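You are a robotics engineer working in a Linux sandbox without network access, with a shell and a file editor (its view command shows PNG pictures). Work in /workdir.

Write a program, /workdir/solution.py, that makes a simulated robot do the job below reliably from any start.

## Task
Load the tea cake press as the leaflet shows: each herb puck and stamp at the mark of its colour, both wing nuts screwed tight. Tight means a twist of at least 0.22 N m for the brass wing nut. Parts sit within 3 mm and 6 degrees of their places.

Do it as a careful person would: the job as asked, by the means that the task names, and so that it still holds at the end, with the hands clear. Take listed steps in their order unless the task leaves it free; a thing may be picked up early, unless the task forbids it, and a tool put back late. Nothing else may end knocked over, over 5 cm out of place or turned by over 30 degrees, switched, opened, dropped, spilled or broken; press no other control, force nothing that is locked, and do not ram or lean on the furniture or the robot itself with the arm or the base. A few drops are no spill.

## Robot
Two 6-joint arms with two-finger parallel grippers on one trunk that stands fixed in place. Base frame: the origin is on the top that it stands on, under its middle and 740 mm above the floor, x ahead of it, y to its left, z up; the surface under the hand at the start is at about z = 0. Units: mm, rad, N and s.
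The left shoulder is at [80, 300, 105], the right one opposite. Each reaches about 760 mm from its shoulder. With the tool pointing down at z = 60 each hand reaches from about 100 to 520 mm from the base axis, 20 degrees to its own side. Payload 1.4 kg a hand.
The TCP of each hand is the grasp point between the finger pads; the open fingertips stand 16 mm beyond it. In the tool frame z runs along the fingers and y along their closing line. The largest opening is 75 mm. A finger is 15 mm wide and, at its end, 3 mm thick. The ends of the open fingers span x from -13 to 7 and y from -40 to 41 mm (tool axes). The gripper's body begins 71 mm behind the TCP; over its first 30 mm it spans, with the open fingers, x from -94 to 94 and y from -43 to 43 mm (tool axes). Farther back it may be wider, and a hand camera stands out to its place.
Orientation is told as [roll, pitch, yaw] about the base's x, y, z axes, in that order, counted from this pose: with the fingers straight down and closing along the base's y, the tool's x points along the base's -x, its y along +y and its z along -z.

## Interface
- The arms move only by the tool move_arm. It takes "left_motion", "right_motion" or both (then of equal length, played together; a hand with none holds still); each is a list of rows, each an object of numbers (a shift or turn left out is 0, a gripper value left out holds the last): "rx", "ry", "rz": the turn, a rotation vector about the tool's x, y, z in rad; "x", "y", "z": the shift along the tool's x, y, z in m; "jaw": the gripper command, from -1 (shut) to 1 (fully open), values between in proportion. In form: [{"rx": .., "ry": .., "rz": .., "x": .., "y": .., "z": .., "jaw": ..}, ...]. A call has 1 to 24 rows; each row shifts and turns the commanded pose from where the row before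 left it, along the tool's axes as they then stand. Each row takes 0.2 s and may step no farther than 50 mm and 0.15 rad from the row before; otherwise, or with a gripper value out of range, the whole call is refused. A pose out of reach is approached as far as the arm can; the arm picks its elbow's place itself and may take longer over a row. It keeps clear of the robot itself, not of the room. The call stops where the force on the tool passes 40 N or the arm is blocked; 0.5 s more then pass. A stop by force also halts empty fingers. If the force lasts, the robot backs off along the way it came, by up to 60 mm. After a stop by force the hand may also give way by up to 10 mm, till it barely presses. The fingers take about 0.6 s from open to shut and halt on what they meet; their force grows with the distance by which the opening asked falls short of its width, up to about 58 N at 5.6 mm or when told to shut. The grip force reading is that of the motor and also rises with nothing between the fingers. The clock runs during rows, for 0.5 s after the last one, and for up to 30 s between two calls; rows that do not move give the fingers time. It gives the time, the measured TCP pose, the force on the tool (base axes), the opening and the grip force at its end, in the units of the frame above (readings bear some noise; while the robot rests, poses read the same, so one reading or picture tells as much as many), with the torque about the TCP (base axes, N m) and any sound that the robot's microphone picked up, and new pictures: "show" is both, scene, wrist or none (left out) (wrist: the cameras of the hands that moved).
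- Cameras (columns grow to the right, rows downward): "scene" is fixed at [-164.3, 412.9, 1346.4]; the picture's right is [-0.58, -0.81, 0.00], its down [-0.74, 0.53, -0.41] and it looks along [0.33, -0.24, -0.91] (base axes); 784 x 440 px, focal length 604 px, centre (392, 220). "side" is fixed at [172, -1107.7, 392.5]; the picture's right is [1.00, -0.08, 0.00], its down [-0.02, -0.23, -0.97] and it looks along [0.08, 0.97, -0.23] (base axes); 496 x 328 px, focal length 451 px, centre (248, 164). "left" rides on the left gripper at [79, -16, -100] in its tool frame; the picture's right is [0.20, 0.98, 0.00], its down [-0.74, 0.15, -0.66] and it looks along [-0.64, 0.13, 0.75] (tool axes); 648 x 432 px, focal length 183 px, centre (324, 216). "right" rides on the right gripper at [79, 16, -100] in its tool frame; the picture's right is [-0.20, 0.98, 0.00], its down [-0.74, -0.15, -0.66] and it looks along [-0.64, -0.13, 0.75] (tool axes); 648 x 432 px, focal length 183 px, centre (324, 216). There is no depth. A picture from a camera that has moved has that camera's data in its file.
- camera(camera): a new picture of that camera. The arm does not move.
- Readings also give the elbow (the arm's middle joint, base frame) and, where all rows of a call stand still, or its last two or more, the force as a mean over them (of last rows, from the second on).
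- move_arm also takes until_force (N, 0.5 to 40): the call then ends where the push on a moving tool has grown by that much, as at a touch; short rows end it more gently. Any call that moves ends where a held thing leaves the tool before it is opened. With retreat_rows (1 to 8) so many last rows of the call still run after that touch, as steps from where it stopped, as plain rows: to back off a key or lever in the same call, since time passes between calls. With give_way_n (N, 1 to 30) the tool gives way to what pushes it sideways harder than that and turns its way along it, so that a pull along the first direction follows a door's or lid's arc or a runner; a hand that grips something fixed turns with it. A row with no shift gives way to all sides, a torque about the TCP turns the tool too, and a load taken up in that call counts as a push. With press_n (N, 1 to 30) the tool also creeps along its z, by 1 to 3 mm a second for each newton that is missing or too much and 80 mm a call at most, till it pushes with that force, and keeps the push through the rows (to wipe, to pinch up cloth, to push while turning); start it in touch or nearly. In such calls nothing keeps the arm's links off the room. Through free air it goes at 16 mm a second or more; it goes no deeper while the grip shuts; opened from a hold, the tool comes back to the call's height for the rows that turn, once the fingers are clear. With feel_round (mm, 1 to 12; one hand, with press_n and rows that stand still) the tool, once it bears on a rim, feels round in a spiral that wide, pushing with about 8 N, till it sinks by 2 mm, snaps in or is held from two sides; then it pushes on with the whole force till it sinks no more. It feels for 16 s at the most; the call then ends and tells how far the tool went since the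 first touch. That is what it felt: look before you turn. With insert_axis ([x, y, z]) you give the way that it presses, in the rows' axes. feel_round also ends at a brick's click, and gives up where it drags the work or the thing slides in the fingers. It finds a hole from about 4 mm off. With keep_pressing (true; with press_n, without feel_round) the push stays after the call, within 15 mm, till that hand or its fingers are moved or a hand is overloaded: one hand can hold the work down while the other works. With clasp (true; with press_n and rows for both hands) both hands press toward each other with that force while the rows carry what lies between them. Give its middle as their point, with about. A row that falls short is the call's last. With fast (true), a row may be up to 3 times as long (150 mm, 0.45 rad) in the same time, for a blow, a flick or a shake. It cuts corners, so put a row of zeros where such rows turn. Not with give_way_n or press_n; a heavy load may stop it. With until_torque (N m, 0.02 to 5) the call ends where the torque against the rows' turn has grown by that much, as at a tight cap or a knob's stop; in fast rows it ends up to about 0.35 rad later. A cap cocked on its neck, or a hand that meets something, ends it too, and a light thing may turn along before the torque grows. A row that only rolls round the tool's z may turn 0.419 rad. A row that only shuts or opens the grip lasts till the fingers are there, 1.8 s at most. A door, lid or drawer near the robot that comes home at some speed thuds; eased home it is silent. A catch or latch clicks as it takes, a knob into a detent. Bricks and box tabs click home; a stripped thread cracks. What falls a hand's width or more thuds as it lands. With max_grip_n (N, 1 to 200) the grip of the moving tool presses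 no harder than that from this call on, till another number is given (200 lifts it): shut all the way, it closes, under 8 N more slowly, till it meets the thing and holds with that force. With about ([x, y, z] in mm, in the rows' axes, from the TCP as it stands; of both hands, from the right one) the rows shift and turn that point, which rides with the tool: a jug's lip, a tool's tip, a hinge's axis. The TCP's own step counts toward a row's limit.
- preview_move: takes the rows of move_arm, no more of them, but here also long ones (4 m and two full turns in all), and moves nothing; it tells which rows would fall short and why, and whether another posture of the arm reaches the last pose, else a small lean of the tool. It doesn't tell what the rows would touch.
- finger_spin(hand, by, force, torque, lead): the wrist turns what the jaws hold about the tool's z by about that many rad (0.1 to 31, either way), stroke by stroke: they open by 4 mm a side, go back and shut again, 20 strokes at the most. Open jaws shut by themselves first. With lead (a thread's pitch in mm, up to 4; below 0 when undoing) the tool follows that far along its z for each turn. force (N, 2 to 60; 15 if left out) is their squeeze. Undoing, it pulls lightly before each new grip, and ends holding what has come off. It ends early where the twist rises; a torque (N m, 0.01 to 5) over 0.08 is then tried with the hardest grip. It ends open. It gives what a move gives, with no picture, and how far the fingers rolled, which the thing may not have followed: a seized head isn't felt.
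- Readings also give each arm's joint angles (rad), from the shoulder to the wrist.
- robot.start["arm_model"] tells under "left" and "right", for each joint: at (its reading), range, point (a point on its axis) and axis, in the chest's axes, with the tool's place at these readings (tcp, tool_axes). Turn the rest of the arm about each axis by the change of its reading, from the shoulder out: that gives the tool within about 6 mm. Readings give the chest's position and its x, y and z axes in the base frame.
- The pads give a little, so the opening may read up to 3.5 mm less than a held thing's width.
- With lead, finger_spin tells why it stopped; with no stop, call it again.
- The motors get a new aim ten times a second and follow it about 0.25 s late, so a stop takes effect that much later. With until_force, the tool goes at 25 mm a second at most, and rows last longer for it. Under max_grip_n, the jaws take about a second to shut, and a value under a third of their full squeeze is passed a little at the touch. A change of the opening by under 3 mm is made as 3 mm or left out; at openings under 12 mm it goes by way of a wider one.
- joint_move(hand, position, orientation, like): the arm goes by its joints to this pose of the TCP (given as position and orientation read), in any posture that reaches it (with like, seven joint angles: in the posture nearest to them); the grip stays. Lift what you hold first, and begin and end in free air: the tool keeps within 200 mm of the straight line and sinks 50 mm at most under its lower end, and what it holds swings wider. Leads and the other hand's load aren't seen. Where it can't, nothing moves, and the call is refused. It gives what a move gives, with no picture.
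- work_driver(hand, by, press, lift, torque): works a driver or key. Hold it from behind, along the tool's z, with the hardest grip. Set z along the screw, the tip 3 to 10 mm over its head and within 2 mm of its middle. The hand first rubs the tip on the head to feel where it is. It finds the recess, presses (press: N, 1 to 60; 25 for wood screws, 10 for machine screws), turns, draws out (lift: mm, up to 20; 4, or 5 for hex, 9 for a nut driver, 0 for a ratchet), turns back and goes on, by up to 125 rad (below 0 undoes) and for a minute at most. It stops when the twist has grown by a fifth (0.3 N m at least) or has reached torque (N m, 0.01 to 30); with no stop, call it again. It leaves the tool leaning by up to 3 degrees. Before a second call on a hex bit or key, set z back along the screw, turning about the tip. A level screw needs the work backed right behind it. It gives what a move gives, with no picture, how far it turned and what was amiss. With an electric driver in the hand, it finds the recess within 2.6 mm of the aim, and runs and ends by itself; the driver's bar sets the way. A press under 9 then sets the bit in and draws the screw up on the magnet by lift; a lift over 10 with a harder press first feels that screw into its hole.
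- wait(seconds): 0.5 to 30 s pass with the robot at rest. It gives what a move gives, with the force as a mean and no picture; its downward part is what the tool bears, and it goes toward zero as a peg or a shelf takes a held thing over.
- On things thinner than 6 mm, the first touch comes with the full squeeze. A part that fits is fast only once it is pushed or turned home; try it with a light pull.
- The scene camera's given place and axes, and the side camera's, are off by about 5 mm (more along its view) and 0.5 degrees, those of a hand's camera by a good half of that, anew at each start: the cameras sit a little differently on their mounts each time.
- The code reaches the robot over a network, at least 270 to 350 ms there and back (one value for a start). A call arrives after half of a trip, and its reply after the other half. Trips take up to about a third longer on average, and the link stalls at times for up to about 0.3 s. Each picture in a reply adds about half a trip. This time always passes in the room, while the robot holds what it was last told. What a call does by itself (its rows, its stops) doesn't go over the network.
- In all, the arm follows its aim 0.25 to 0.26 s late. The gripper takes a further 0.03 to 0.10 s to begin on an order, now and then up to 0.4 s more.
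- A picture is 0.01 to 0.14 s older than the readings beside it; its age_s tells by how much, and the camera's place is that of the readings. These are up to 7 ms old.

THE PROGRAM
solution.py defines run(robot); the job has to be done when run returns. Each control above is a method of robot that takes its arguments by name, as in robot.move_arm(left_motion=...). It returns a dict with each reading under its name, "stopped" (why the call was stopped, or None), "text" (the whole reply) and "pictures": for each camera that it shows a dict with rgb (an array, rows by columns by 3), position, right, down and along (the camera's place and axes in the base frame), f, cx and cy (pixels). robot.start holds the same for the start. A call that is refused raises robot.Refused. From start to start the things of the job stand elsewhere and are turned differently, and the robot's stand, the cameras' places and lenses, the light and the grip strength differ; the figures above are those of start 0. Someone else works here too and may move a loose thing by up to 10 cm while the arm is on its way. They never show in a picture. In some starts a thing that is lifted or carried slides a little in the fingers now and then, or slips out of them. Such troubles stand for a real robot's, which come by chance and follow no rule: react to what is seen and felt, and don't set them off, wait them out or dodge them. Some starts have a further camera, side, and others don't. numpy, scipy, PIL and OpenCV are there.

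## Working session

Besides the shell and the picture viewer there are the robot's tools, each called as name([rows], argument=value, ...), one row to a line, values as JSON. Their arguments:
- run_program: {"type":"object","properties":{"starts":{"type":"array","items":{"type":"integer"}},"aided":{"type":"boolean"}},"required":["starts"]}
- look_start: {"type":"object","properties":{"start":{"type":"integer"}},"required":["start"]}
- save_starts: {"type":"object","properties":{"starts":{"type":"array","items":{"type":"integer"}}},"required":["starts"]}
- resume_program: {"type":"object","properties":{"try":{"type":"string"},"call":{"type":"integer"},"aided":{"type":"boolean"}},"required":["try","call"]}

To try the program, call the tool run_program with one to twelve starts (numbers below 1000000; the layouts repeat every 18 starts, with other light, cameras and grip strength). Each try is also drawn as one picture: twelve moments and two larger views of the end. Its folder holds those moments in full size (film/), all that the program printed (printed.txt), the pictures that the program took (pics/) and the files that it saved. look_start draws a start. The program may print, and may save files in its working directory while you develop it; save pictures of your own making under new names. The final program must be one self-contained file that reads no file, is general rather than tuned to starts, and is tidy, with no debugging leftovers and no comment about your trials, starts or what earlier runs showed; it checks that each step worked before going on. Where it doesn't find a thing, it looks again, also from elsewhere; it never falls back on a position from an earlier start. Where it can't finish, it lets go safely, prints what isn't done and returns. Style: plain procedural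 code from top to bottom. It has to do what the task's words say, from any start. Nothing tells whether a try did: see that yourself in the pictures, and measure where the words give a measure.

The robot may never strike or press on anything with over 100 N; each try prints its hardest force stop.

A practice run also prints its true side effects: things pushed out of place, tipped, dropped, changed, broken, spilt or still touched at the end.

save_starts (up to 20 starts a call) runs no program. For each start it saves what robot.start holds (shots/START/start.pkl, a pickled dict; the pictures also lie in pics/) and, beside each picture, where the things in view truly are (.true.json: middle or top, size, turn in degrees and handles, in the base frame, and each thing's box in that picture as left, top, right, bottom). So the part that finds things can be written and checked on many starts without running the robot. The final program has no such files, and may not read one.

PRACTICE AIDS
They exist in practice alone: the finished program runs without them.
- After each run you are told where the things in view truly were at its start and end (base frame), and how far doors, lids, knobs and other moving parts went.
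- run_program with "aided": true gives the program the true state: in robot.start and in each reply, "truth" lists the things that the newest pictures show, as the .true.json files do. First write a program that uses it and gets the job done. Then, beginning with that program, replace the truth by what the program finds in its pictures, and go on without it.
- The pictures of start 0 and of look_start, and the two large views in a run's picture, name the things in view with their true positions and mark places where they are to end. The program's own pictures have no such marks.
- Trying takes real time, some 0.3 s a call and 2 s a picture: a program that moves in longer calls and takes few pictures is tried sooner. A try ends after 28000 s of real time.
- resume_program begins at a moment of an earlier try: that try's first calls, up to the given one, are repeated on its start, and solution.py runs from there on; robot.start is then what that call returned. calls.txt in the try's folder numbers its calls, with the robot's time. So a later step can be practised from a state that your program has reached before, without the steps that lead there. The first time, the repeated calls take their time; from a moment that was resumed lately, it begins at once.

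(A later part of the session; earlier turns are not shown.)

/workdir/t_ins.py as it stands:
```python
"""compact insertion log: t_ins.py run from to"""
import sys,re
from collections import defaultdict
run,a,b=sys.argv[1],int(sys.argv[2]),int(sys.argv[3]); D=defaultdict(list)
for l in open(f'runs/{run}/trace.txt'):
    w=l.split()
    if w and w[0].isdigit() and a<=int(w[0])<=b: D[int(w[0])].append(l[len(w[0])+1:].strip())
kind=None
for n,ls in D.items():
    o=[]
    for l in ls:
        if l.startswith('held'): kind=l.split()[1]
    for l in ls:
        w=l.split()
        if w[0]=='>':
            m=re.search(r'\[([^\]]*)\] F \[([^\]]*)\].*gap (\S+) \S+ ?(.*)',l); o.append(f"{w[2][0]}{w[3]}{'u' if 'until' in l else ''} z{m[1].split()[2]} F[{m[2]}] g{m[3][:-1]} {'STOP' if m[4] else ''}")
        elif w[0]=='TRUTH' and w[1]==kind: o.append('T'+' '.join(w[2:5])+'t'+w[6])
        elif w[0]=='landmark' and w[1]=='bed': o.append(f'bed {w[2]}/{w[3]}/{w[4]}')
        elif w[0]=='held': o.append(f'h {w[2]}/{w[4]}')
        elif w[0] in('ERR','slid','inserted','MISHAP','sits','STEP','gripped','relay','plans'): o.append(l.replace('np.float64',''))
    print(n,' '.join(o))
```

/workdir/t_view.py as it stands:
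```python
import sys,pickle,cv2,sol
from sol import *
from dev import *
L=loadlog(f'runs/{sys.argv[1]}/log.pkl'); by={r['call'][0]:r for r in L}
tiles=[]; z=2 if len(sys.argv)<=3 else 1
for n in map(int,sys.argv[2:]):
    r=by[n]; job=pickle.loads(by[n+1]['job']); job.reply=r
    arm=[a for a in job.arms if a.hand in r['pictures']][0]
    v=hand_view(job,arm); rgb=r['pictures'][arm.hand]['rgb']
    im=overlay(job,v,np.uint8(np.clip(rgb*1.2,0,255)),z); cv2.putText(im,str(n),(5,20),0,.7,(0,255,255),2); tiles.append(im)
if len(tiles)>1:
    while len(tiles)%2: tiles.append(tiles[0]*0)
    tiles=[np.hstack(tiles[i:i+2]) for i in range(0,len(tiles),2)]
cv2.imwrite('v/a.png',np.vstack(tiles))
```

run_program(starts=[36,37,40,41,43,47], aided=true)

```text
start 36: the program ran to its end; ended at 414 s after 179 calls; force stops 0; side effects: none; picture: runs/022_start36/film.png
truly, at the start (base frame, mm): press bed middle [353.0, 119.0, 59.0], turned -90.0 degrees; mould ring middle [229.0, 506.0, 25.0], turned -81.0 degrees; hawthorn puck middle [342.0, 371.0, 16.0], turned -169.0 degrees; red stamp middle [293.0, -208.0, 27.0], turned -10.0 degrees; mould ring middle [243.0, 424.0, 25.0], turned -81.0 degrees; chrysanthemum puck middle [308.0, 547.0, 16.0], turned 18.0 degrees; yellow stamp middle [378.0, -227.0, 27.0], turned 128.0 degrees; mould ring middle [256.0, 342.0, 25.0], turned -81.0 degrees; mint puck middle [299.0, 442.0, 16.0], turned 111.0 degrees; green stamp middle [361.0, -90.0, 27.0], turned -62.0 degrees; press beam middle [374.0, 446.0, 15.0], turned -81.0 degrees; black collar middle [381.0, -161.0, 15.0], turned 104.0 degrees; black collar middle [278.0, -69.0, 15.0], turned -57.0 degrees; brass wing nut middle [219.0, -58.0,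 20.0], turned -159.0 degrees; brass wing nut middle [243.0, -262.0, 20.0], turned 103.0 degrees; stamp board middle [300.0, -171.0, 6.0], turned -86.0 degrees
truly, at the end (base frame, mm): press bed middle [353.0, 119.0, 59.0], turned -90.0 degrees; mould ring middle [352.0, 119.0, 35.0], turned -173.0 degrees; hawthorn puck middle [352.0, 173.0, 32.0], turned 106.0 degrees; red stamp middle [353.0, 173.0, 59.0], turned 70.0 degrees; mould ring middle [353.0, 173.0, 35.0], turned -156.0 degrees; yellow stamp middle [353.0, 119.0, 59.0], turned 159.0 degrees; mould ring middle [352.0, 65.0, 35.0], turned -22.0 degrees; mint puck middle [353.0, 65.0, 32.0], turned 37.0 degrees; green stamp middle [352.0, 65.0, 59.0], turned -93.0 degrees; press beam middle [375.0, 449.0, 15.0], turned -80.0 degrees; black collar middle [381.0, -161.0, 15.0], turned 104.0 degrees; black collar middle [278.0, -69.0, 15.0], turned -57.0 degrees; brass wing nut middle [219.0, -58.0, 20.0], turned -159.0 degrees; brass wing nut middle [243.0, -262.0, 20.0], turned 103.0 degrees; mould board middle [296.0, 434.0, 6.0], turned -80.0 degrees; stamp board middle [300.0, -171.0, 6.0], turned -86.0 degrees
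Mishap at 316 s: the beam slipped out of the fingers.
Mishap at 339 s: the fingers missed the beam.
Mishap at 353 s: the fingers missed the beam.
Mishap at 367 s: the fingers missed the beam.
Mishap at 380 s: the fingers missed the beam.
Mishap at 394 s: the fingers missed the beam.
Mishap at 408 s: the fingers missed the beam.
Stopped: the same step went wrong seven times. Not done: placing beam 1, placing collar 1, placing collar 2, screwing on nut 1, screwing on nut 2, tightening nut 2 to 0.25 N m, tightening nut 1 to 0.45 N m, tightening nut 2 to 0.45 N m, tightening nut 1 to 0.45 N m.
calls 179 pics 93 real 357 s cpu 31 clock 413.4

start 37: the program ran to its end; ended at 802 s after 363 calls; force stops 0; side effects: none; picture: runs/022_start37/film.png
truly, at the start (base frame, mm): press bed middle [317.0, 130.0, 59.0], turned -160.0 degrees; mould ring middle [298.0, 506.0, 25.0], turned -114.0 degrees; hawthorn puck middle [304.0, 339.0, 16.0], turned 67.0 degrees; red stamp middle [366.0, -141.0, 27.0], turned 35.0 degrees; mould ring middle [265.0, 430.0, 25.0], turned -114.0 degrees; chrysanthemum puck middle [363.0, 477.0, 16.0], turned -114.0 degrees; yellow stamp middle [398.0, -237.0, 27.0], turned -37.0 degrees; mould ring middle [231.0, 354.0, 25.0], turned -114.0 degrees; mint puck middle [330.0, 402.0, 16.0], turned -114.0 degrees; green stamp middle [366.0, -80.0, 27.0], turned -145.0 degrees; press beam middle [386.0, 376.0, 15.0], turned -114.0 degrees; black collar middle [220.0, -98.0, 15.0], turned 153.0 degrees; black collar middle [313.0, -162.0, 15.0], turned 63.0 degrees; brass wing nut middle [276.0, -81.0, 20.0], turned 73.0 degrees; brass wing nut middle [327.0, -228.0, 20.0], turned 169.0 degrees; mould board middle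 [320.0, 406.0, 6.0], turned -114.0 degrees
truly, at the end (base frame, mm): press bed middle [317.0, 130.0, 59.0], turned -160.0 degrees; mould ring middle [267.0, 113.0, 35.0], turned -146.0 degrees; hawthorn puck middle [367.0, 149.0, 32.0], turned -73.0 degrees; red stamp middle [369.0, 149.0, 59.0], turned 67.0 degrees; mould ring middle [318.0, 130.0, 35.0], turned 87.0 degrees; chrysanthemum puck middle [318.0, 131.0, 32.0], turned -131.0 degrees; yellow stamp middle [318.0, 130.0, 59.0], turned 26.0 degrees; mould ring middle [368.0, 149.0, 35.0], turned 75.0 degrees; mint puck middle [267.0, 114.0, 32.0], turned -154.0 degrees; press beam middle [318.0, 130.0, 85.0], turned -161.0 degrees; black collar middle [414.0, 164.0, 99.0], turned -125.0 degrees; black collar middle [221.0, 96.0, 98.0], turned 74.0 degrees; brass wing nut middle [221.0, 96.0, 117.0], turned 16.0 degrees; brass wing nut middle [413.0, 165.0, 118.0], turned -156.0 degrees; mould board middle [320.0, 406.0, 6.0], turned -114.0 degrees; stamp board middle [316.0, -165.0, 6.0], turned -78.0 degrees
Mishap at 345 s: the nut is not where it was.
Mishap at 354 s: the nut is not where it was.
The press is loaded and both wing nuts are tight.
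calls 363 pics 135 real 871 s cpu 43 clock 801.6

start 40: the program ran to its end; ended at 909 s after 405 calls; force stops 0; side effects: none; picture: runs/022_start40/film.png
truly, at the start (base frame, mm): press bed middle [333.0, 181.0, 59.0], turned 79.0 degrees; mould ring middle [243.0, 550.0, 25.0], turned -74.0 degrees; hawthorn puck middle [357.0, 410.0, 16.0], turned -74.0 degrees; red stamp middle [346.0, -130.0, 27.0], turned -178.0 degrees; mould ring middle [267.0, 486.0, 25.0], turned -173.0 degrees; chrysanthemum puck middle [320.0, 544.0, 16.0], turned 98.0 degrees; yellow stamp middle [325.0, -227.0, 27.0], turned -31.0 degrees; mould ring middle [289.0, 390.0, 25.0], turned -74.0 degrees; mint puck middle [338.0, 480.0, 16.0], turned 72.0 degrees; green stamp middle [374.0, -58.0, 27.0], turned 7.0 degrees; press beam middle [393.0, 507.0, 15.0], turned -74.0 degrees; black collar middle [262.0, -127.0, 15.0], turned -91.0 degrees; black collar middle [274.0, -184.0, 15.0], turned -37.0 degrees; brass wing nut middle [282.0, -62.0, 20.0], turned -160.0 degrees; brass wing nut middle [226.0, -259.0, 20.0], turned 120.0 degrees; mould board middle [323.0, 487.0, 6.0], turned -74.0 degrees
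truly, at the end (base frame, mm): press bed middle [333.0, 181.0, 59.0], turned 79.0 degrees; mould ring middle [343.0, 234.0, 35.0], turned 147.0 degrees; hawthorn puck middle [323.0, 129.0, 32.0], turned -74.0 degrees; red stamp middle [324.0, 128.0, 59.0], turned -134.0 degrees; mould ring middle [333.0, 181.0, 35.0], turned 149.0 degrees; yellow stamp middle [334.0, 181.0, 59.0], turned 71.0 degrees; mould ring middle [323.0, 128.0, 35.0], turned -76.0 degrees; green stamp middle [343.0, 233.0, 58.0], turned 51.0 degrees; press beam middle [332.0, 180.0, 85.0], turned 79.0 degrees; black collar middle [314.0, 80.0, 99.0], turned 39.0 degrees; black collar middle [351.0, 280.0, 98.0], turned 59.0 degrees; brass wing nut middle [314.0, 80.0, 118.0], turned -162.0 degrees; brass wing nut middle [352.0, 281.0, 117.0], turned -152.0 degrees; mould board middle [323.0, 487.0, 6.0], turned -74.0 degrees; stamp board middle [301.0, -155.0, 6.0], turned -91.0 degrees
Mishap at 413 s: the nut did not go in.
The press is loaded and both wing nuts are tight.
calls 405 pics 164 real 1000 s cpu 49 clock 908.6

start 41: the program ran to its end; ended at 867 s after 335 calls; force stops 0; side effects: none; picture: runs/022_start41/film.png
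truly, at the start (base frame, mm): press bed middle [234.0, 87.0, 59.0], turned 159.0 degrees; mould ring middle [281.0, 481.0, 25.0], turned -105.0 degrees; hawthorn puck middle [324.0, 324.0, 16.0], turned 78.0 degrees; red stamp middle [309.0, -235.0, 27.0], turned 26.0 degrees; mould ring middle [259.0, 401.0, 25.0], turned -105.0 degrees; chrysanthemum puck middle [342.0, 469.0, 16.0], turned 85.0 degrees; yellow stamp middle [346.0, -286.0, 27.0], turned -83.0 degrees; mould ring middle [237.0, 321.0, 25.0], turned -105.0 degrees; mint puck middle [327.0, 382.0, 16.0], turned -105.0 degrees; green stamp middle [303.0, -134.0, 27.0], turned -57.0 degrees; press beam middle [387.0, 366.0, 15.0], turned -105.0 degrees; black collar middle [215.0, -196.0, 15.0], turned 96.0 degrees; black collar middle [362.0, -232.0, 15.0], turned -86.0 degrees; brass wing nut middle [236.0, -106.0, 20.0], turned -5.0 degrees; brass wing nut middle [284.0, -292.0, 20.0], turned 15.0 degrees; mould board middle [317.0, 385.0, 6.0], turned -105.0 degrees
truly, at the end (base frame, mm): press bed middle [234.0, 87.0, 59.0], turned 159.0 degrees; mould ring middle [234.0, 88.0, 35.0], turned 61.0 degrees; hawthorn puck middle [284.0, 68.0, 32.0], turned 109.0 degrees; red stamp middle [284.0, 68.0, 59.0], turned 179.0 degrees; mould ring middle [284.0, 68.0, 35.0], turned 89.0 degrees; chrysanthemum puck middle [234.0, 88.0, 32.0], turned 37.0 degrees; yellow stamp middle [234.0, 88.0, 59.0], turned -21.0 degrees; mould ring middle [183.0, 107.0, 35.0], turned -148.0 degrees; mint puck middle [184.0, 106.0, 32.0], turned 161.0 degrees; green stamp middle [183.0, 108.0, 59.0], turned -44.0 degrees; press beam middle [234.0, 87.0, 85.0], turned 158.0 degrees; black collar middle [329.0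, 50.0, 99.0], turned 20.0 degrees; black collar middle [139.0, 125.0, 99.0], turned -5.0 degrees; brass wing nut middle [329.0, 50.0, 118.0], turned -110.0 degrees; brass wing nut middle [219.0, -26.0, 12.0], turned 61.0 degrees; mould board middle [317.0, 385.0, 6.0], turned -105.0 degrees
Mishap at 61 s: the ring is not where it was.
Mishap at 65 s: the ring is not where it was.
Mishap at 445 s: the nut did not go in.
Mishap at 468 s: the nut is not where it was.
Mishap at 687 s: the nut is not where it was.
Mishap at 714 s: the nut is not where it was.
Mishap at 742 s: the nut is not where it was.
Mishap at 771 s: the nut is not where it was.
Mishap at 800 s: the nut is not where it was.
Mishap at 829 s: the nut is not where it was.
Mishap at 857 s: the nut is not where it was.
Stopped: the same step went wrong seven times. Not done: screwing on nut 2, tightening nut 2 to 0.25 N m, tightening nut 1 to 0.45 N m, tightening nut 2 to 0.45 N m, tightening nut 1 to 0.45 N m.
calls 335 pics 162 real 801 s cpu 65 clock 866.9

start 43: the program ran to its end; ended at 910 s after 395 calls; force stops 0; side effects: none; picture: runs/022_start43/film.png
truly, at the start (base frame, mm): press bed middle [311.0, 202.0, 59.0], turned 18.0 degrees; mould ring middle [236.0, 539.0, 25.0], turned -81.0 degrees; hawthorn puck middle [326.0, 357.0, 16.0], turned 52.0 degrees; red stamp middle [365.0, -97.0, 27.0], turned 67.0 degrees; mould ring middle [249.0, 457.0, 25.0], turned -81.0 degrees; chrysanthemum puck middle [298.0, 533.0, 16.0], turned -26.0 degrees; yellow stamp middle [376.0, -184.0, 27.0], turned -119.0 degrees; mould ring middle [263.0, 376.0, 25.0], turned -81.0 degrees; mint puck middle [320.0, 469.0, 16.0], turned -81.0 degrees; green stamp middle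 [369.0, -1.0, 27.0], turned -7.0 degrees; press beam middle [381.0, 479.0, 15.0], turned -81.0 degrees; black collar middle [263.0, -219.0, 7.0], turned 56.0 degrees; black collar middle [329.0, -39.0, 15.0], turned -94.0 degrees; brass wing nut middle [274.0, 4.0, 20.0], turned 90.0 degrees; brass wing nut middle [275.0, -138.0, 20.0], turned 2.0 degrees; mould board middle [309.0, 467.0, 6.0], turned -81.0 degrees
truly, at the end (base frame, mm): press bed middle [311.0, 202.0, 59.0], turned 18.0 degrees; mould ring middle [311.0, 202.0, 35.0], turned -151.0 degrees; hawthorn puck middle [259.0, 186.0, 32.0], turned 52.0 degrees; red stamp middle [260.0, 186.0, 59.0], turned -37.0 degrees; mould ring middle [259.0, 186.0, 35.0], turned -136.0 degrees; chrysanthemum puck middle [311.0, 202.0, 32.0], turned -59.0 degrees; yellow stamp middle [311.0, 202.0, 59.0], turned -31.0 degrees; mould ring middle [362.0, 219.0, 35.0], turned -96.0 degrees; mint puck middle [361.0, 219.0, 32.0], turned 86.0 degrees; green stamp middle [362.0, 219.0, 58.0], turned -5.0 degrees; press beam middle [311.0, 203.0, 85.0], turned -162.0 degrees; black collar middle [407.0, 234.0, 98.0], turned 100.0 degrees; black collar middle [214.0, 171.0, 99.0], turned -34.0 degrees; brass wing nut middle [408.0, 234.0, 117.0], turned 48.0 degrees; brass wing nut middle [214.0, 171.0, 118.0], turned -77.0 degrees; mould board middle [309.0, 467.0, 6.0], turned -81.0 degrees
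Mishap at 373 s: the fingers missed the collar.
The press is loaded and both wing nuts are tight.
calls 395 pics 155 real 958 s cpu 47 clock 910.0

start 47: the program ran to its end; ended at 156 s after 62 calls; force stops 0; side effects: none; picture: runs/022_start47/film.png
truly, at the start (base frame, mm): press bed middle [171.0, 103.0, 59.0], turned 179.0 degrees; mould ring middle [208.0, 464.0, 25.0], turned -101.0 degrees; hawthorn puck middle [247.0, 287.0, 16.0], turned -101.0 degrees; red stamp middle [286.0, -140.0, 27.0], turned -98.0 degrees; mould ring middle [202.0, 400.0, 25.0], turned 154.0 degrees; chrysanthemum puck middle [278.0, 450.0, 16.0], turned -101.0 degrees; yellow stamp middle [304.0, -202.0, 27.0], turned 108.0 degrees; mould ring middle [177.0, 300.0, 25.0], turned -101.0 degrees; mint puck middle [262.0, 369.0, 16.0], turned -101.0 degrees; green stamp middle [306.0, -44.0, 27.0], turned -18.0 degrees; press beam middle [323.0, 357.0, 15.0], turned -101.0 degrees; black collar middle [156.0, -145.0, 15.0], turned -50.0 degrees; black collar middle [245.0, -234.0, 15.0], turned -67.0 degrees; brass wing nut middle [202.0, -83.0, 20.0], turned -139.0 degrees; brass wing nut middle [144.0, -269.0, 14.0], turned 36.0 degrees; press leaflet middle [503.0, -133.0, 133.0], turned -91.0 degrees
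truly, at the end (base frame, mm): press bed middle [171.0, 103.0, 59.0], turned 179.0 degrees; mould ring middle [208.0, 464.0, 25.0], turned -101.0 degrees; hawthorn puck middle [247.0, 287.0, 16.0], turned -101.0 degrees; red stamp middle [286.0, -140.0, 27.0], turned -98.0 degrees; mould ring middle [226.0, 102.0, 35.0], turned -49.0 degrees; chrysanthemum puck middle [278.0, 450.0, 16.0], turned -101.0 degrees; yellow stamp middle [304.0, -202.0, 27.0], turned 108.0 degrees; mould ring middle [177.0, 300.0, 25.0], turned -101.0 degrees; mint puck middle [262.0, 369.0, 16.0], turned -101.0 degrees; green stamp middle [306.0, -44.0, 27.0], turned -18.0 degrees; press beam middle [323.0, 357.0, 15.0], turned -101.0 degrees; black collar middle [156.0, -145.0, 15.0], turned -50.0 degrees; black collar middle [245.0, -234.0, 15.0], turned -67.0 degrees; brass wing nut middle [202.0, -83.0, 20.0], turned -139.0 degrees; brass wing nut middle [144.0, -269.0, 14.0], turned 36.0 degrees; mould board middle [251.0, 371.0, 6.0], turned -101.0 degrees
Mishap at 63 s: the fingers missed the ring.
Mishap at 74 s: the fingers missed the ring.
Mishap at 85 s: the fingers missed the ring.
Mishap at 102 s: the fingers missed the ring.
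Mishap at 118 s: the fingers missed the ring.
Mishap at 134 s: the fingers missed the ring.
Mishap at 151 s: the fingers missed the ring.
Stopped: the same step went wrong seven times. Not done: placing ring 2, placing ring 3, placing puck 1, placing puck 2, placing puck 3, placing stamp 1, placing stamp 2, placing stamp 3, placing beam 1, placing collar 1, placing collar 2, screwing on nut 1, screwing on nut 2, tightening nut 2 to 0.25 N m, tightening nut 1 to 0.45 N m, tightening nut 2 to 0.45 N m, tightening nut 1 to 0.45 N m.
calls 62 pics 27 real 127 s cpu 16 clock 156.3
```

```bash
cd /workdir; echo 36; grep -n "STEP placing beam" runs/022_start36/trace.txt; awk '$1>=118 && $1<=140' runs/022_start36/trace.txt | cut -c1-220 | head -70
```

```text
36
522:129 STEP placing beam 1 298.30
118 > move_arm left 2  [365.4 -81.0 64.0] F [-2.9 1.6 -2.2] Mz -0.01 gap 45.10 0.10 
118 landmark board 0.97 0.55 1.68 [-1.2 -0.8 1.7 | -0.2 0.3 0.1]
118 landmark bed 0.60 0.19 2.65 [-0.2 -0.6 -0.3 | -0.1 -0.0 0.2]
118 part stamp green 0.64 0.95 1.00 [0.1 -0.3 0.1 | -1.0 -0.3 0.5]
118 part collar None 0.92 1.00 1.00 [-0.0 0.2 0.5 | -0.3 0.2 0.9]
119 > move_arm left 2  [364.1 -81.6 46.5] F [2.8 -3.3 1.1] Mz 0.00 gap 45.10 0.10 
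120 > move_arm left 1  [365.1 -80.1 44.0] F [1.0 -2.5 1.5] Mz -0.02 gap 45.10 0.00 
121 > move_arm left 1 {'max_grip_n': 40} [365.1 -81.2 45.6] F [1.4 -1.7 3.2] Mz 0.00 gap 26.00 34.30 
121 gripped stamp 26.00 [-0.9 -0.2 -1.7 | 0.3 -0.1 -0.4]
122 > move_arm left 2  [365.2 -80.3 63.8] F [-1.2 0.5 -1.6] Mz 0.00 gap 26.00 34.80 
123 > move_arm left 16  [357.9 75.0 101.1] F [1.1 -1.2 -1.9] Mz -0.01 gap 26.00 35.10 
123 TRUTH stamp [52.0 1.0 63.0] tilt 4 yaw -92.00
123 landmark bed 0.80 0.37 1.27 [0.5 0.7 -0.7 | 0.2 0.1 -0.1]
123 held stamp 0.51 0.93 0.66 [-0.0 0.2 -0.4 | -0.0 -0.1 0.0]
123 part ring None 0.74 0.77 0.46 [0.0 -0.7 0.6 | -1.1 0.4 -0.0]
123 ERR [-2.2 2.4 24.6 | -0.3 -0.0 0.3]
124 > move_arm left 2  [356.6 71.3 93.9] F [0.9 0.0 -0.5] Mz -0.01 gap 26.00 34.80 
124 TRUTH stamp [54.0 1.0 57.0] tilt 3 yaw -93.00
124 landmark bed 0.82 0.37 5.46 [1.3 -0.9 -0.3 | -0.1 0.0 -0.2]
124 held stamp 0.45 0.94 0.66 [-0.0 0.1 -0.4 | -0.1 -0.2 0.1]
124 part ring None 0.77 0.72 0.46 [-0.1 0.1 0.1 | 0.2 0.3 0.5]
124 ERR [0.6 1.9 17.7 | -0.0 -0.4 0.0]
125 > move_arm left 2  [353.3 71.6 91.5] F [2.7 -0.6 -1.3] Mz -0.01 gap 26.00 34.50 
125 TRUTH stamp [54.0 -3.0 54.0] tilt 4 yaw -93.00
125 landmark bed 0.81 0.37 0.77 [-0.1 0.1 0.4 | 0.0 0.1 0.0]
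125 held stamp 0.48 0.96 0.64 [-0.1 0.2 -0.3 | 0.0 0.0 -0.0]
125 part ring None 0.73 0.73 0.43 [-0.3 -0.1 0.3 | -0.1 -0.0 1.3]
125 ERR [-0.1 -1.4 14.9 | 0.1 0.1 -0.2]
126 > move_arm left 2  [355.6 71.4 94.2] F [-2.3 1.9 -2.0] Mz -0.01 gap 26.00 34.80 
126 TRUTH stamp [55.0 -2.0 57.0] tilt 4 yaw -93.00
126 landmark bed 0.83 0.39 4.88 [-0.8 0.8 -0.4 | -0.0 0.0 0.2]
126 held stamp 0.46 0.95 0.66 [-0.1 0.1 -0.3 | -0.1 -0.0 0.0]
126 part ring None 0.72 0.83 0.47 [-0.1 0.1 -0.1 | 0.1 0.2 1.0]
126 ERR [1.3 -0.6 18.0 | -0.1 0.1 0.0]
127 > move_arm left 4 {'until_force': 12} [355.7 72.0 75.9] F [1.5 -1.6 4.1] Mz -0.01 gap 26.00 34.50 
127 TRUTH ring [54.0 -1.0 18.0] tilt 0 yaw -22.00
127 TRUTH puck [54.0 0.0 24.0] tilt 2 yaw 37.00
127 TRUTH stamp [55.0 -1.0 39.0] tilt 3 yaw -93.00
127 landmark bed 0.83 0.34 0.70 [-0.2 0.3 -0.4 | 0.0 -0.0 0.0]
127 held stamp 0.26 0.96 0.34 [-0.2 0.1 -0.3 | -0.1 -0.1 0.0]
127 part ring None 0.75 0.75 0.45 [-0.1 -0.3 0.2 | -0.1 -0.1 -0.4]
127 ERR [1.6 0.2 0.3 | 0.5 -0.6 0.1]
127 inserted 1.59 0.27
128 > move_arm left 1  [355.2 72.5 75.1] F [1.1 -0.8 0.1] Mz 0.02 gap 34.20 0.00 
128 TRUTH ring [54.0 -1.0 18.0] tilt 0 yaw -22.00
128 TRUTH puck [54.0 0.0 24.0] tilt 0 yaw 37.00
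128 TRUTH stamp [54.0 -1.0 40.0] tilt 0 yaw -93.00
129 > move_arm left 3  [355.7 72.3 106.8] F [-0.3 0.4 -1.7] Mz 0.01 gap 34.20 0.00 
129 TRUTH stamp [54.0 -1.0 40.0] tilt 0 yaw -93.00
129 landmark bed 0.74 0.48 0.85 [0.7 0.1 0.4 | 0.0 -0.0 -0.0]
129 sits stamp 0.52 0.55 [0.7 -0.0 -0.3 | -0.1 0.0 -0.0]
129 STEP placing beam 1 298.30
129 plans [np.float64(6.3), np.float64(inf)]
130 > move_arm left 24  [397.2 350.9 126.6] F [-2.3 -1.3 -1.8] Mz -0.01 gap 37.10 0.00 
131 > move_arm left 11  [375.0 439.5 61.3] F [0.2 0.3 0.5] Mz 0.01 gap 37.10 0.00 
131 landmark board 0.99 0.49 3.32 [-0.5 -1.8 0.7 | -0.1 0.0 0.1]
131 part beam None 0.71 1.00 0.93 [-0.6 3.3 0.1 | 1.5 -1.1 -0.6]
132 > move_arm left 2  [373.3 438.6 38.7] F [-0.4 0.0 1.5] Mz 0.01 gap 37.10 0.10 
132 landmark board 0.99 0.35 1.08 [-0.3 -0.4 0.3 | -0.1 0.1 -0.1]
132 part beam None 0.80 0.98 0.66 [-0.4 -0.6 -0.1 | -2.4 0.3 -0.0]
133 > move_arm left 1  [375.2 439.5 25.6] F [1.5 2.0 3.5] Mz 0.01 gap 37.10 0.00 
134 > move_arm left 1  [374.0 438.9 25.4] F [4.5 2.2 0.8] Mz -0.01 gap 37.10 0.00 
135 > move_arm left 1 {'max_grip_n': 58} [373.6 438.7 25.2] F [2.0 0.7 1.5] Mz 0.01 gap 27.60 58.00 
135 gripped beam 27.60 [-0.6 -0.4 0.6 | 0.4 -0.2 -0.1]
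136 > move_arm left 2  [372.7 438.2 43.3] F [0.2 -1.2 -4.1] Mz 0.01 gap 27.60 58.00 
137 > move_arm left 19  [373.2 437.8 148.6] F [-0.3 0.2 0.2] Mz 0.02 gap 0.00 43.20 stopped in row 5 (left hand): the held thing left the tool; the commanded pose is now the measured one
137 MISHAP the beam slipped out of the fingers
138 > move_arm left 1  [373.2 437.8 148.6] F [-0.3 -0.2 -0.2] Mz -0.01 gap 12.00 0.00 
139 > move_arm left 1  [373.2 437.2 167.7] F [-0.7 -1.8 -1.6] Mz 0.05 gap 12.00 0.00 
140 > move_arm left 15  [343.4 437.9 171.3] F [1.7 0.6 0.3] Mz -0.01 gap 74.80 0.00 
```

```bash
cd /workdir; echo 47; awk '$1>=15 && $1<=32' runs/022_start47/trace.txt | cut -c1-200 | head -60
```

```text
47
15 > move_arm left 3  [225.5 102.8 79.8] F [-0.9 -0.3 -0.1] Mz 0.03 gap 52.60 0.20 
15 TRUTH ring [-55.0 0.0 18.0] tilt 0 yaw -49.00
15 landmark bed 0.82 0.84 0.53 [0.2 0.3 0.3 | 0.1 0.0 -0.1]
15 sits ring 0.74 0.72 [-0.1 0.8 -0.4 | 0.2 -0.1 -0.0]
15 STEP placing ring 2 50.60
15 plans [np.float64(1.1), np.float64(inf)]
16 > move_arm left 18  [175.0 300.8 81.9] F [0.2 0.0 0.5] Mz 0.01 gap 63.40 0.10 
16 landmark board 0.97 0.32 0.43 [-0.4 -0.3 -0.1 | 0.2 -0.0 0.1]
16 landmark bed 0.71 0.42 2.50 [-2.0 -0.6 0.1 | -0.0 -0.1 -0.1]
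16 part ring None 0.74 0.90 1.00 [0.4 0.2 1.4 | 0.4 -0.3 -1.6]
16 part puck red 0.91 0.87 0.69 [0.4 -0.3 0.1 | -0.0 0.3 -0.5]
16 part puck green 0.92 0.81 1.00 [0.0 0.6 0.1 | -0.5 1.2 -1.4]
17 > move_arm left 2  [174.6 299.6 73.8] F [0.8 -0.1 0.4] Mz -0.02 gap 63.40 0.00  left hand out of reach, approached as far as the arm can: row 1 (row 1: the arm would meet the robot's body; short by
17 landmark board 0.97 0.31 0.74 [-0.2 -0.2 -0.0 | -0.0 -0.0 -0.2]
17 landmark bed 0.69 0.40 1.59 [0.6 0.2 -0.4 | -0.0 -0.1 -0.1]
17 part ring None 0.71 0.85 1.00 [0.0 -0.1 0.2 | 0.0 -0.1 -0.4]
17 part puck red 0.89 1.00 0.57 [-0.0 -0.1 0.2 | 0.1 0.2 0.1]
17 part puck green 0.93 0.80 1.00 [-0.3 -0.2 0.3 | -0.2 1.0 -1.3]
18 > move_arm left 4  [175.1 299.6 73.4] F [-0.4 0.7 0.6] Mz -0.02 gap 63.40 0.00  left hand out of reach, approached as far as the arm can: row 1 (row 1: the arm would meet the robot's body; short by
19 > move_arm left 1 {'max_grip_n': 35} [175.1 299.6 72.7] F [0.0 -0.3 -0.2] Mz 0.00 gap 0.00 12.30 
19 gripped ring 0.00 [0.8 -0.7 -32.6 | 0.3 0.0 -1.8]
20 > move_arm left 1  [175.1 299.6 72.7] F [-0.3 -0.2 0.1] Mz -0.02 gap 64.10 0.10 
20 MISHAP the fingers missed the ring
21 > move_arm left 2  [174.5 298.9 132.3] F [-0.7 0.7 -1.7] Mz -0.02 gap 64.10 0.10 
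21 plans [np.float64(1.2), np.float64(inf)]
22 > move_arm left 5  [175.9 296.6 81.5] F [0.5 1.5 1.9] Mz -0.04 gap 64.10 0.00 
22 landmark board 0.97 0.31 0.07 [0.1 0.1 0.0 | -0.0 0.0 0.1]
22 landmark bed 0.76 0.38 0.25 [-0.1 -0.1 -0.1 | -0.1 -0.0 -0.0]
22 part ring None 0.74 0.90 1.00 [-0.1 0.3 0.3 | 0.0 0.0 -1.6]
22 part puck red 0.88 0.91 0.73 [0.2 0.0 -0.1 | 0.0 0.3 0.7]
22 part puck green 0.91 0.77 1.00 [0.0 0.1 0.1 | -0.1 0.4 -0.0]
23 > move_arm left 2  [176.0 298.7 74.2] F [-0.6 -0.6 0.7] Mz 0.01 gap 64.10 0.10  left hand out of reach, approached as far as the arm can: row 1 (row 1: the arm would meet the robot's body; short by
23 landmark board 0.95 0.30 0.80 [0.3 0.3 -0.0 | 0.0 -0.0 0.2]
23 landmark bed 0.71 0.35 1.48 [-0.2 -0.2 0.4 | -0.1 -0.0 0.0]
23 part ring None 0.72 0.91 1.00 [0.1 0.1 -0.1 | 0.1 0.0 -3.3]
23 part puck red 0.90 1.00 0.65 [-0.1 0.1 -0.0 | -0.0 0.2 -0.3]
23 part puck green 0.94 0.77 1.00 [-0.3 -0.0 0.0 | -0.1 0.4 -0.4]
24 > move_arm left 4  [175.9 298.7 74.1] F [0.0 -1.0 1.5] Mz 0.06 gap 64.10 0.10  left hand out of reach, approached as far as the arm can: row 1 (row 1: the arm would meet the robot's body; short by 
25 > move_arm left 1 {'max_grip_n': 35} [176.5 298.9 73.9] F [0.0 0.4 0.6] Mz 0.01 gap 0.00 31.90 
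25 gripped ring 0.00 [-1.0 0.3 -32.9 | -0.2 0.1 -4.0]
26 > move_arm left 1  [176.5 298.9 73.9] F [-0.1 0.1 -0.5] Mz 0.00 gap 63.40 0.10 
26 MISHAP the fingers missed the ring
27 > move_arm left 2  [173.8 299.0 134.0] F [-0.3 1.7 -2.4] Mz -0.04 gap 63.40 0.00 
27 plans [np.float64(1.3), np.float64(inf)]
28 > move_arm left 5  [177.2 301.1 83.7] F [-0.1 -0.9 0.8] Mz 0.03 gap 63.40 0.00 
28 landmark board 0.98 0.44 0.09 [0.1 0.0 0.1 | -0.0 0.0 0.1]
28 landmark bed 0.73 0.45 0.88 [0.2 -0.1 0.2 | 0.0 -0.1 0.0]
28 part ring None 0.74 0.96 1.00 [0.0 -0.2 -0.5 | -0.1 -0.1 1.0]
28 part puck red 0.92 0.89 0.69 [-0.1 -0.0 -0.3 | 0.1 0.2 0.5]
28 part puck green 0.96 0.79 1.00 [-0.0 -0.1 -0.3 | -0.1 0.3 0.1]
29 > move_arm left 2  [176.3 299.2 63.5] F [0.5 0.3 1.2] Mz 0.05 gap 63.40 0.10 
29 landmark board 0.98 0.32 0.30 [-0.1 -0.1 -0.0 | 0.0 -0.0 -0.1]
29 landmark bed 0.65 0.39 0.69 [0.3 -0.2 -0.1 | -0.0 -0.1 -0.0]
29 part ring None 0.72 0.63 1.00 [-0.2 -0.2 0.1 | 0.0 -0.0 0.8]
29 part puck green 0.94 0.81 1.00 [-0.2 -0.3 0.1 | -0.1 0.1 1.4]
30 > move_arm left 2  [176.2 299.2 63.4] F [-0.4 -0.6 1.1] Mz 0.01 gap 63.40 0.00  left hand out of reach, approached as far as the arm can: row 1 (row 1: the arm would meet the robot's body; short by
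31 > move_arm left 1 {'max_grip_n': 35} [176.3 299.3 63.5] F [-0.5 -0.7 -0.6] Mz -0.03 gap 0.00 21.30 
31 gripped ring 0.00 [-0.4 0.4 -22.9 | -0.2 -0.2 0.8]
32 > move_arm left 1  [176.3 299.3 63.5] F [-0.1 0.0 0.8] Mz 0.02 gap 64.10 0.10 
32 MISHAP the fingers missed the ring
```

```bash
cd /workdir; awk '$1>=140 && $1<=153' runs/022_start36/trace.txt | cut -c1-200 | head -40; python t_view.py 022_start36 140 141 142 148
```

```text
140 > move_arm left 15  [343.4 437.9 171.3] F [1.7 0.6 0.3] Mz -0.01 gap 74.80 0.00 
140 landmark board 0.95 0.70 0.96 [-0.0 0.2 1.0 | -0.0 -0.1 -0.2]
140 candidate beam None 0.81 1.00 1.00 [390.2 448.8 6.2] True True 0.97
140 candidate beam None 0.26 0.63 1.00 [375.5 446.5 10.1] False False 1.00
140 plans [np.float64(4.7), np.float64(inf)]
141 > move_arm left 16  [379.1 444.3 62.2] F [0.7 -0.4 1.1] Mz 0.01 gap 45.80 0.10 
141 landmark board 0.86 0.57 1.91 [-0.7 -1.7 0.1 | -0.2 -0.1 0.1]
141 part beam None 0.80 1.00 0.90 [0.2 2.1 -2.3 | 1.6 -1.7 -0.3]
142 > move_arm left 2  [381.3 441.6 38.7] F [-0.5 0.7 0.9] Mz -0.06 gap 45.80 0.00 
142 landmark board 0.88 0.45 2.54 [-0.1 -1.0 0.2 | -0.2 -0.1 -0.3]
142 part beam None 0.80 0.99 0.73 [-0.9 -0.2 0.2 | -2.2 1.0 0.2]
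143 > move_arm left 1  [380.5 441.0 25.1] F [2.5 1.8 1.7] Mz -0.03 gap 45.80 0.10 
144 > move_arm left 1 {'max_grip_n': 58} [382.4 441.2 25.1] F [-0.1 -1.0 0.3] Mz 0.01 gap 31.90 57.90 
144 gripped beam 31.90 [0.4 -2.1 0.8 | 0.0 -0.2 -0.1]
145 > move_arm left 1  [383.2 441.8 25.3] F [3.5 0.8 3.1] Mz -0.02 gap 45.80 0.10 
145 MISHAP the fingers missed the beam
146 > move_arm left 2  [381.8 439.8 85.5] F [-3.0 -1.8 -1.2] Mz 0.00 gap 45.90 0.10 
146 plans [np.float64(5.5), np.float64(inf)]
147 > move_arm left 5  [379.7 440.6 60.9] F [-0.1 -0.4 1.1] Mz 0.01 gap 45.90 0.00 
147 landmark board 0.83 0.63 3.62 [1.2 0.2 -0.3 | 0.3 -0.1 0.1]
147 part beam None 0.82 1.00 0.94 [-0.2 -0.4 0.7 | 2.7 -1.2 0.2]
148 > move_arm left 2  [379.0 442.0 38.8] F [-2.1 -1.9 0.9] Mz -0.02 gap 45.90 0.10 
148 landmark board 0.92 0.47 1.73 [-0.3 -0.2 0.1 | -0.0 -0.0 -0.3]
148 part beam None 0.78 0.99 0.74 [-0.8 1.0 -1.0 | 2.6 -0.5 -0.2]
149 > move_arm left 1  [382.4 441.6 24.9] F [-0.4 -0.3 1.4] Mz -0.03 gap 45.90 0.10 
150 > move_arm left 1  [381.7 440.9 25.2] F [2.1 0.7 -0.1] Mz -0.02 gap 45.90 0.00 
151 > move_arm left 1 {'max_grip_n': 58} [382.6 440.7 25.3] F [-1.2 -0.5 -0.1] Mz 0.14 gap 32.20 58.30 
151 gripped beam 32.20 [0.4 -1.8 0.2 | 0.1 -0.1 -0.3]
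152 > move_arm left 1  [382.1 440.3 25.7] F [-2.0 -0.6 0.1] Mz 0.02 gap 46.20 0.20 
152 MISHAP the fingers missed the beam
153 > move_arm left 2  [382.4 439.5 83.4] F [-2.5 -1.2 -2.2] Mz 0.04 gap 46.20 0.00 
153 plans [np.float64(5.5), np.float64(inf)]
```

View /workdir/v/a.png

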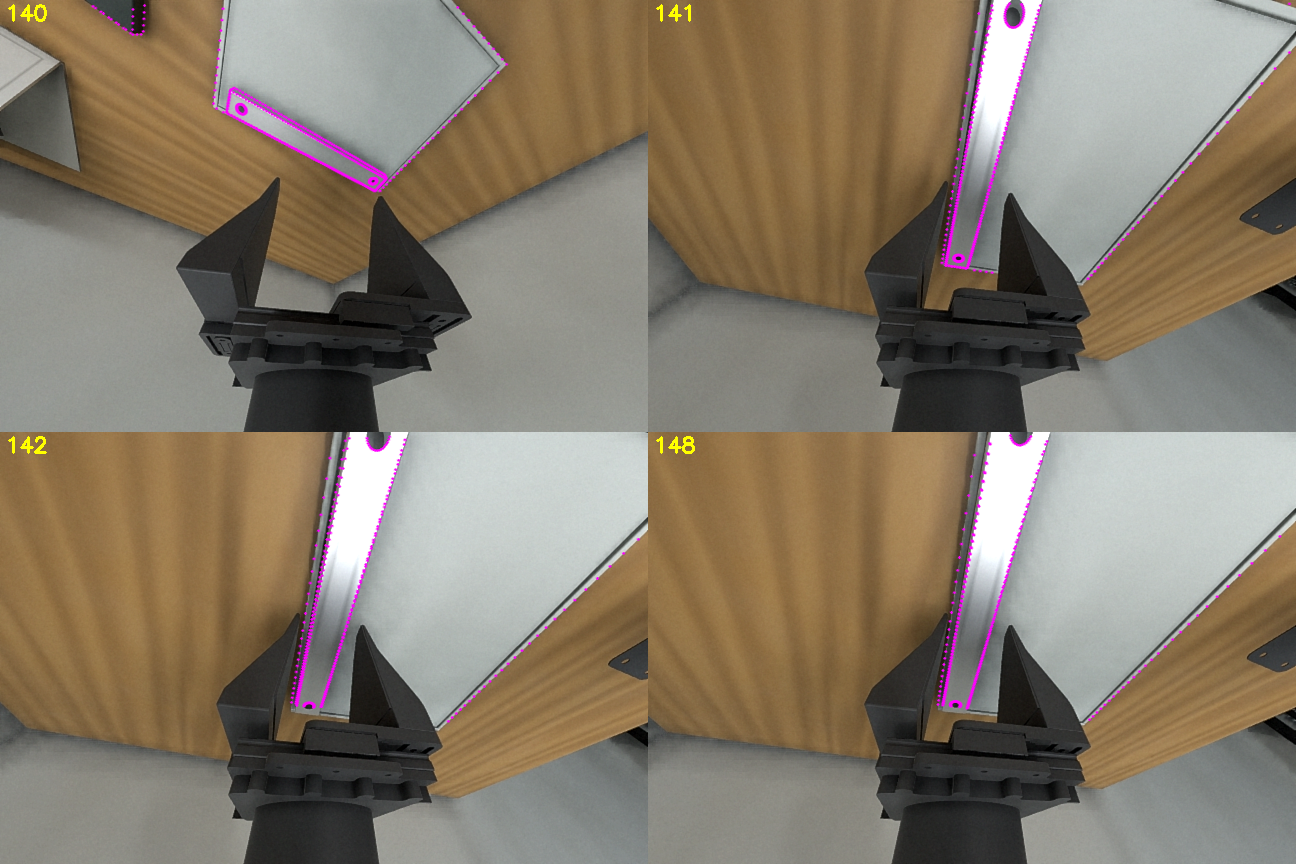

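```bash
cd /workdir; grep "STEP\|MISHAP" runs/022_start41/trace.txt | tail -14; python t_ins.py 022_start41 168 215 | cut -c1-200
```

```text
126 STEP placing beam 1 303.60
137 STEP placing collar 1 332.30
148 STEP placing collar 2 358.50
163 STEP screwing on nut 1 391.90
190 MISHAP the nut did not go in
198 MISHAP the nut is not where it was
280 STEP screwing on nut 2 660.80
286 MISHAP the nut is not where it was
293 MISHAP the nut is not where it was
301 MISHAP the nut is not where it was
309 MISHAP the nut is not where it was
317 MISHAP the nut is not where it was
325 MISHAP the nut is not where it was
332 MISHAP the nut is not where it was
168 r2 z46.6 F[-1.1 0.2 -2.1] g18.8 
169 r22 z152.1 F[0.9 1.1 0.7] g18.8  T[-102.9 0.1 130.0]t1 bed 0.75/0.35/8.29 h 0.55/0.68 ERR [-0.8 -0.3 25.8 | -0.3 -0.0 -0.7]
170 r2 z141.9 F[4.4 5.3 1.1] g18.8  T[-102.5 -0.8 119.0]t1 bed 0.74/0.36/3.56 h 0.56/0.68 ERR [-0.2 0.2 15.5 | -0.1 0.6 0.2]
171 r3u z135.8 F[-5.9 -4.4 0.0] g18.8  T[-101.9 0.5 115.0]t0 bed 0.76/0.37/2.76 h 0.56/0.67 ERR [-0.8 1.1 10.6 | -0.3 -0.3 -0.1] inserted 1.33 2.14
172 r2 z137.7 F[-2.0 -2.9 -3.5] g18.8  T[-101.6 -0.4 115.0]t0 bed 0.74/0.37/2.15 h 0.64/0.67 ERR [-0.7 1.0 11.4 | 0.5 0.6 -0.0]
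173 r2 z143.1 F[1.8 3.0 0.9] g18.8  T[-105.0 -2.8 121.0]t1 bed 0.74/0.34/1.84 h 0.51/0.67 ERR [2.0 -1.6 17.4 | -0.3 -0.7 -0.1]
174 r2 z143.6 F[-1.8 -1.2 -1.8] g18.8  T[-104.4 -1.5 122.0]t1 bed 0.75/0.36/3.28 h 0.49/0.67 ERR [0.6 -1.7 18.2 | -0.3 -0.4 -0.2]
175 r3u z140.2 F[-2.4 -4.4 -1.6] g18.8 STOP T[-103.5 -1.2 118.0]t2 bed 0.75/0.35/0.81 h 0.57/0.67 ERR [0.3 -0.7 14.8 | -0.1 -0.7 -0.2] inserted 0.77 6.35
176 r2 z140.9 F[-2.2 -3.1 -2.3] g18.8  T[-103.5 -1.2 119.0]t1 bed 0.76/0.36/1.74 h 0.55/0.67 ERR [0.1 -1.0 15.6 | -0.1 -0.2 -0.4]
177 r2 z141.0 F[-2.8 -2.4 -1.9] g18.8  T[-102.5 -0.8 119.0]t1 bed 0.74/0.37/2.08 h 0.53/0.67 ERR [0.1 0.4 15.5 | 0.4 -0.2 0.2]
178 r3u z135.5 F[1.6 2.4 8.5] g18.8  T[-101.9 0.5 115.0]t0 bed 0.75/0.38/1.44 h 0.59/0.67 ERR [-1.0 1.4 10.9 | 0.1 0.4 0.3] inserted 1.75 2.41
179 r2 z136.9 F[-2.4 -3.7 -3.0] g18.8  T[-101.6 -0.4 115.0]t0 bed 0.75/0.38/3.76 h 0.60/0.67 ERR [-1.1 1.1 11.4 | 0.2 0.7 0.1]
180 r2 z140.1 F[-0.7 0.1 -1.5] g18.8  T[-102.5 -0.8 118.0]t1 bed 0.76/0.36/1.52 h 0.50/0.67 ERR [0.2 0.8 14.4 | 0.1 0.4 -0.2]
181 r2 z142.1 F[-0.3 1.0 -0.5] g18.8  T[-102.7 -3.0 120.0]t2 bed 0.74/0.35/0.61 h 0.49/0.67 ERR [2.3 -0.3 16.2 | -0.2 0.1 0.4]
182 r3u z139.4 F[1.5 1.5 10.2] g18.8  T[-104.0 -2.4 118.0]t3 bed 0.73/0.34/1.65 h 0.49/0.67 ERR [2.4 -0.8 14.5 | -0.5 -1.2 0.1] inserted 2.53 6.02
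183 r2 z139.1 F[-2.6 -1.9 4.7] g18.8  T[-103.1 -2.1 118.0]t2 bed 0.75/0.34/0.68 h 0.56/0.68 ERR [1.6 -0.7 14.5 | -0.3 -1.3 -0.6]
184 r2 z139.2 F[-2.0 -2.5 2.3] g18.8  T[-104.0 -2.4 118.0]t1 bed 0.75/0.35/0.64 h 0.54/0.67 ERR [1.5 -0.4 14.6 | 0.3 -0.2 -0.3]
185 r2 z139.3 F[-3.7 -4.7 -1.9] g18.8  T[-102.7 2.4 118.0]t0 bed 0.76/0.39/2.57 h 0.61/0.67 ERR [-3.4 0.8 14.5 | 0.4 0.7 -0.0]
186 r3u z136.3 F[-2.9 -2.8 -2.6] g18.8 STOP T[-101.9 0.5 115.0]t0 bed 0.75/0.38/1.04 h 0.55/0.67 ERR [-1.1 1.4 11.0 | 0.1 0.3 0.3] inserted 1.77 2.50
187 r2 z139.1 F[1.5 2.7 0.7] g18.8  T[-101.6 -0.4 117.0]t0 bed 0.74/0.38/1.99 h 0.57/0.68 ERR [-0.8 1.2 13.1 | 0.1 0.5 0.1]
188 r2 z143.3 F[-2.3 -1.3 -2.2] g18.8  T[-103.1 -2.1 121.0]t1 bed 0.75/0.36/1.68 h 0.53/0.68 ERR [1.2 -0.1 17.4 | -0.2 -0.5 -0.6]
189 r2 z141.5 F[0.8 0.4 1.1] g18.8  T[-103.8 -0.2 119.0]t1 bed 0.76/0.37/0.48 h 0.58/0.68 ERR [-0.2 -1.0 15.7 | -0.2 0.0 -0.1]
190 r3u z135.9 F[-0.9 -0.2 4.1] g18.8  T[-101.9 0.5 115.0]t0 bed 0.75/0.39/2.15 h 0.54/0.68 ERR [-0.7 1.3 10.6 | 0.2 -0.5 0.5] inserted 1.51 2.14 MISHAP the nut did not go in
191 r13 z31.2 F[0.1 -0.2 1.1] g18.8  bed 0.70/0.28/2.78 h 0.36/0.68
192 r3u z20.8 F[1.2 -0.9 9.2] g18.8 
193 r1 z18.9 F[0.5 0.2 1.7] g32.7 
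194 r2 z46.0 F[-0.1 -0.4 -2.1] g32.7  plans [(4.1), (3.3)]
195 r17 z170.4 F[-1.3 0.2 -1.2] g32.7 
196 l24 z133.5 F[-1.2 3.8 -1.3] g39.4 
197 l5 z71.4 F[-0.2 -1.6 0.8] g39.4  bed 0.62/0.28/3.32
198 l2 z51.4 F[-0.5 -0.1 0.9] g39.4  bed 0.69/0.29/1.95 MISHAP the nut is not where it was
199 l3 z108.9 F[0.4 1.6 -1.3] g39.4  plans [(3.0), (3.5)]
200 l24 z150.5 F[0.2 -5.8 1.9] g39.4 
201 l4 z77.0 F[0.9 -2.6 0.5] g39.4  bed 0.72/0.33/11.89
202 l2 z56.3 F[0.5 -1.7 0.4] g39.4  bed 0.70/0.32/1.91
203 l2 z33.2 F[0.8 -3.2 0.6] g39.4 
204 l1 z32.6 F[1.6 -5.0 4.4] g39.4 
205 l1 z32.4 F[1.8 -4.1 6.2] g39.4 
206 l1 z32.1 F[0.3 -1.7 6.1] g39.4 
207 l1 z32.0 F[0.2 0.4 7.5] g18.8  gripped nut 18.80 [0.5 5.0 -1.1 | -1.1 0.7 0.6]
208 l2 z46.8 F[-1.5 3.4 -0.8] g18.8 
209 l13 z152.0 F[1.9 -1.6 0.2] g18.8  T[-98.4 -0.3 131.0]t1 bed 0.76/0.29/0.43 h 0.45/0.68 ERR [-3.0 -0.3 24.4 | -0.1 -0.1 0.5]
210 l2 z145.3 F[0.5 -0.9 1.5] g18.8  T[-100.7 -0.1 124.0]t1 bed 0.77/0.28/0.88 h 0.49/0.68 ERR [0.1 -0.0 17.8 | -0.1 0.3 0.5]
211 l3u z135.4 F[2.6 -2.7 5.8] g18.8  T[-101.9 0.5 115.0]t0 bed 0.75/0.27/1.76 h 0.48/0.68 ERR [0.4 -0.2 8.5 | 0.3 -0.2 -0.8] inserted 0.48 0.00
212 l1 z135.1 F[-0.2 -1.8 8.6] g18.8  T[-101.9 0.5 115.0]t0
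213 l13u z135.3 F[-0.7 1.3 3.5] g18.8  T[-101.9 0.5 115.0]t0
214 l1 z132.8 F[1.7 -0.3 0.4] g60.1  T[-101.9 0.5 115.0]t0
215 l10 z132.1 F[-1.9 1.3 -0.8] g60.1  T[-101.9 0.5 115.0]t0 bed 0.74/0.39/16.14
```

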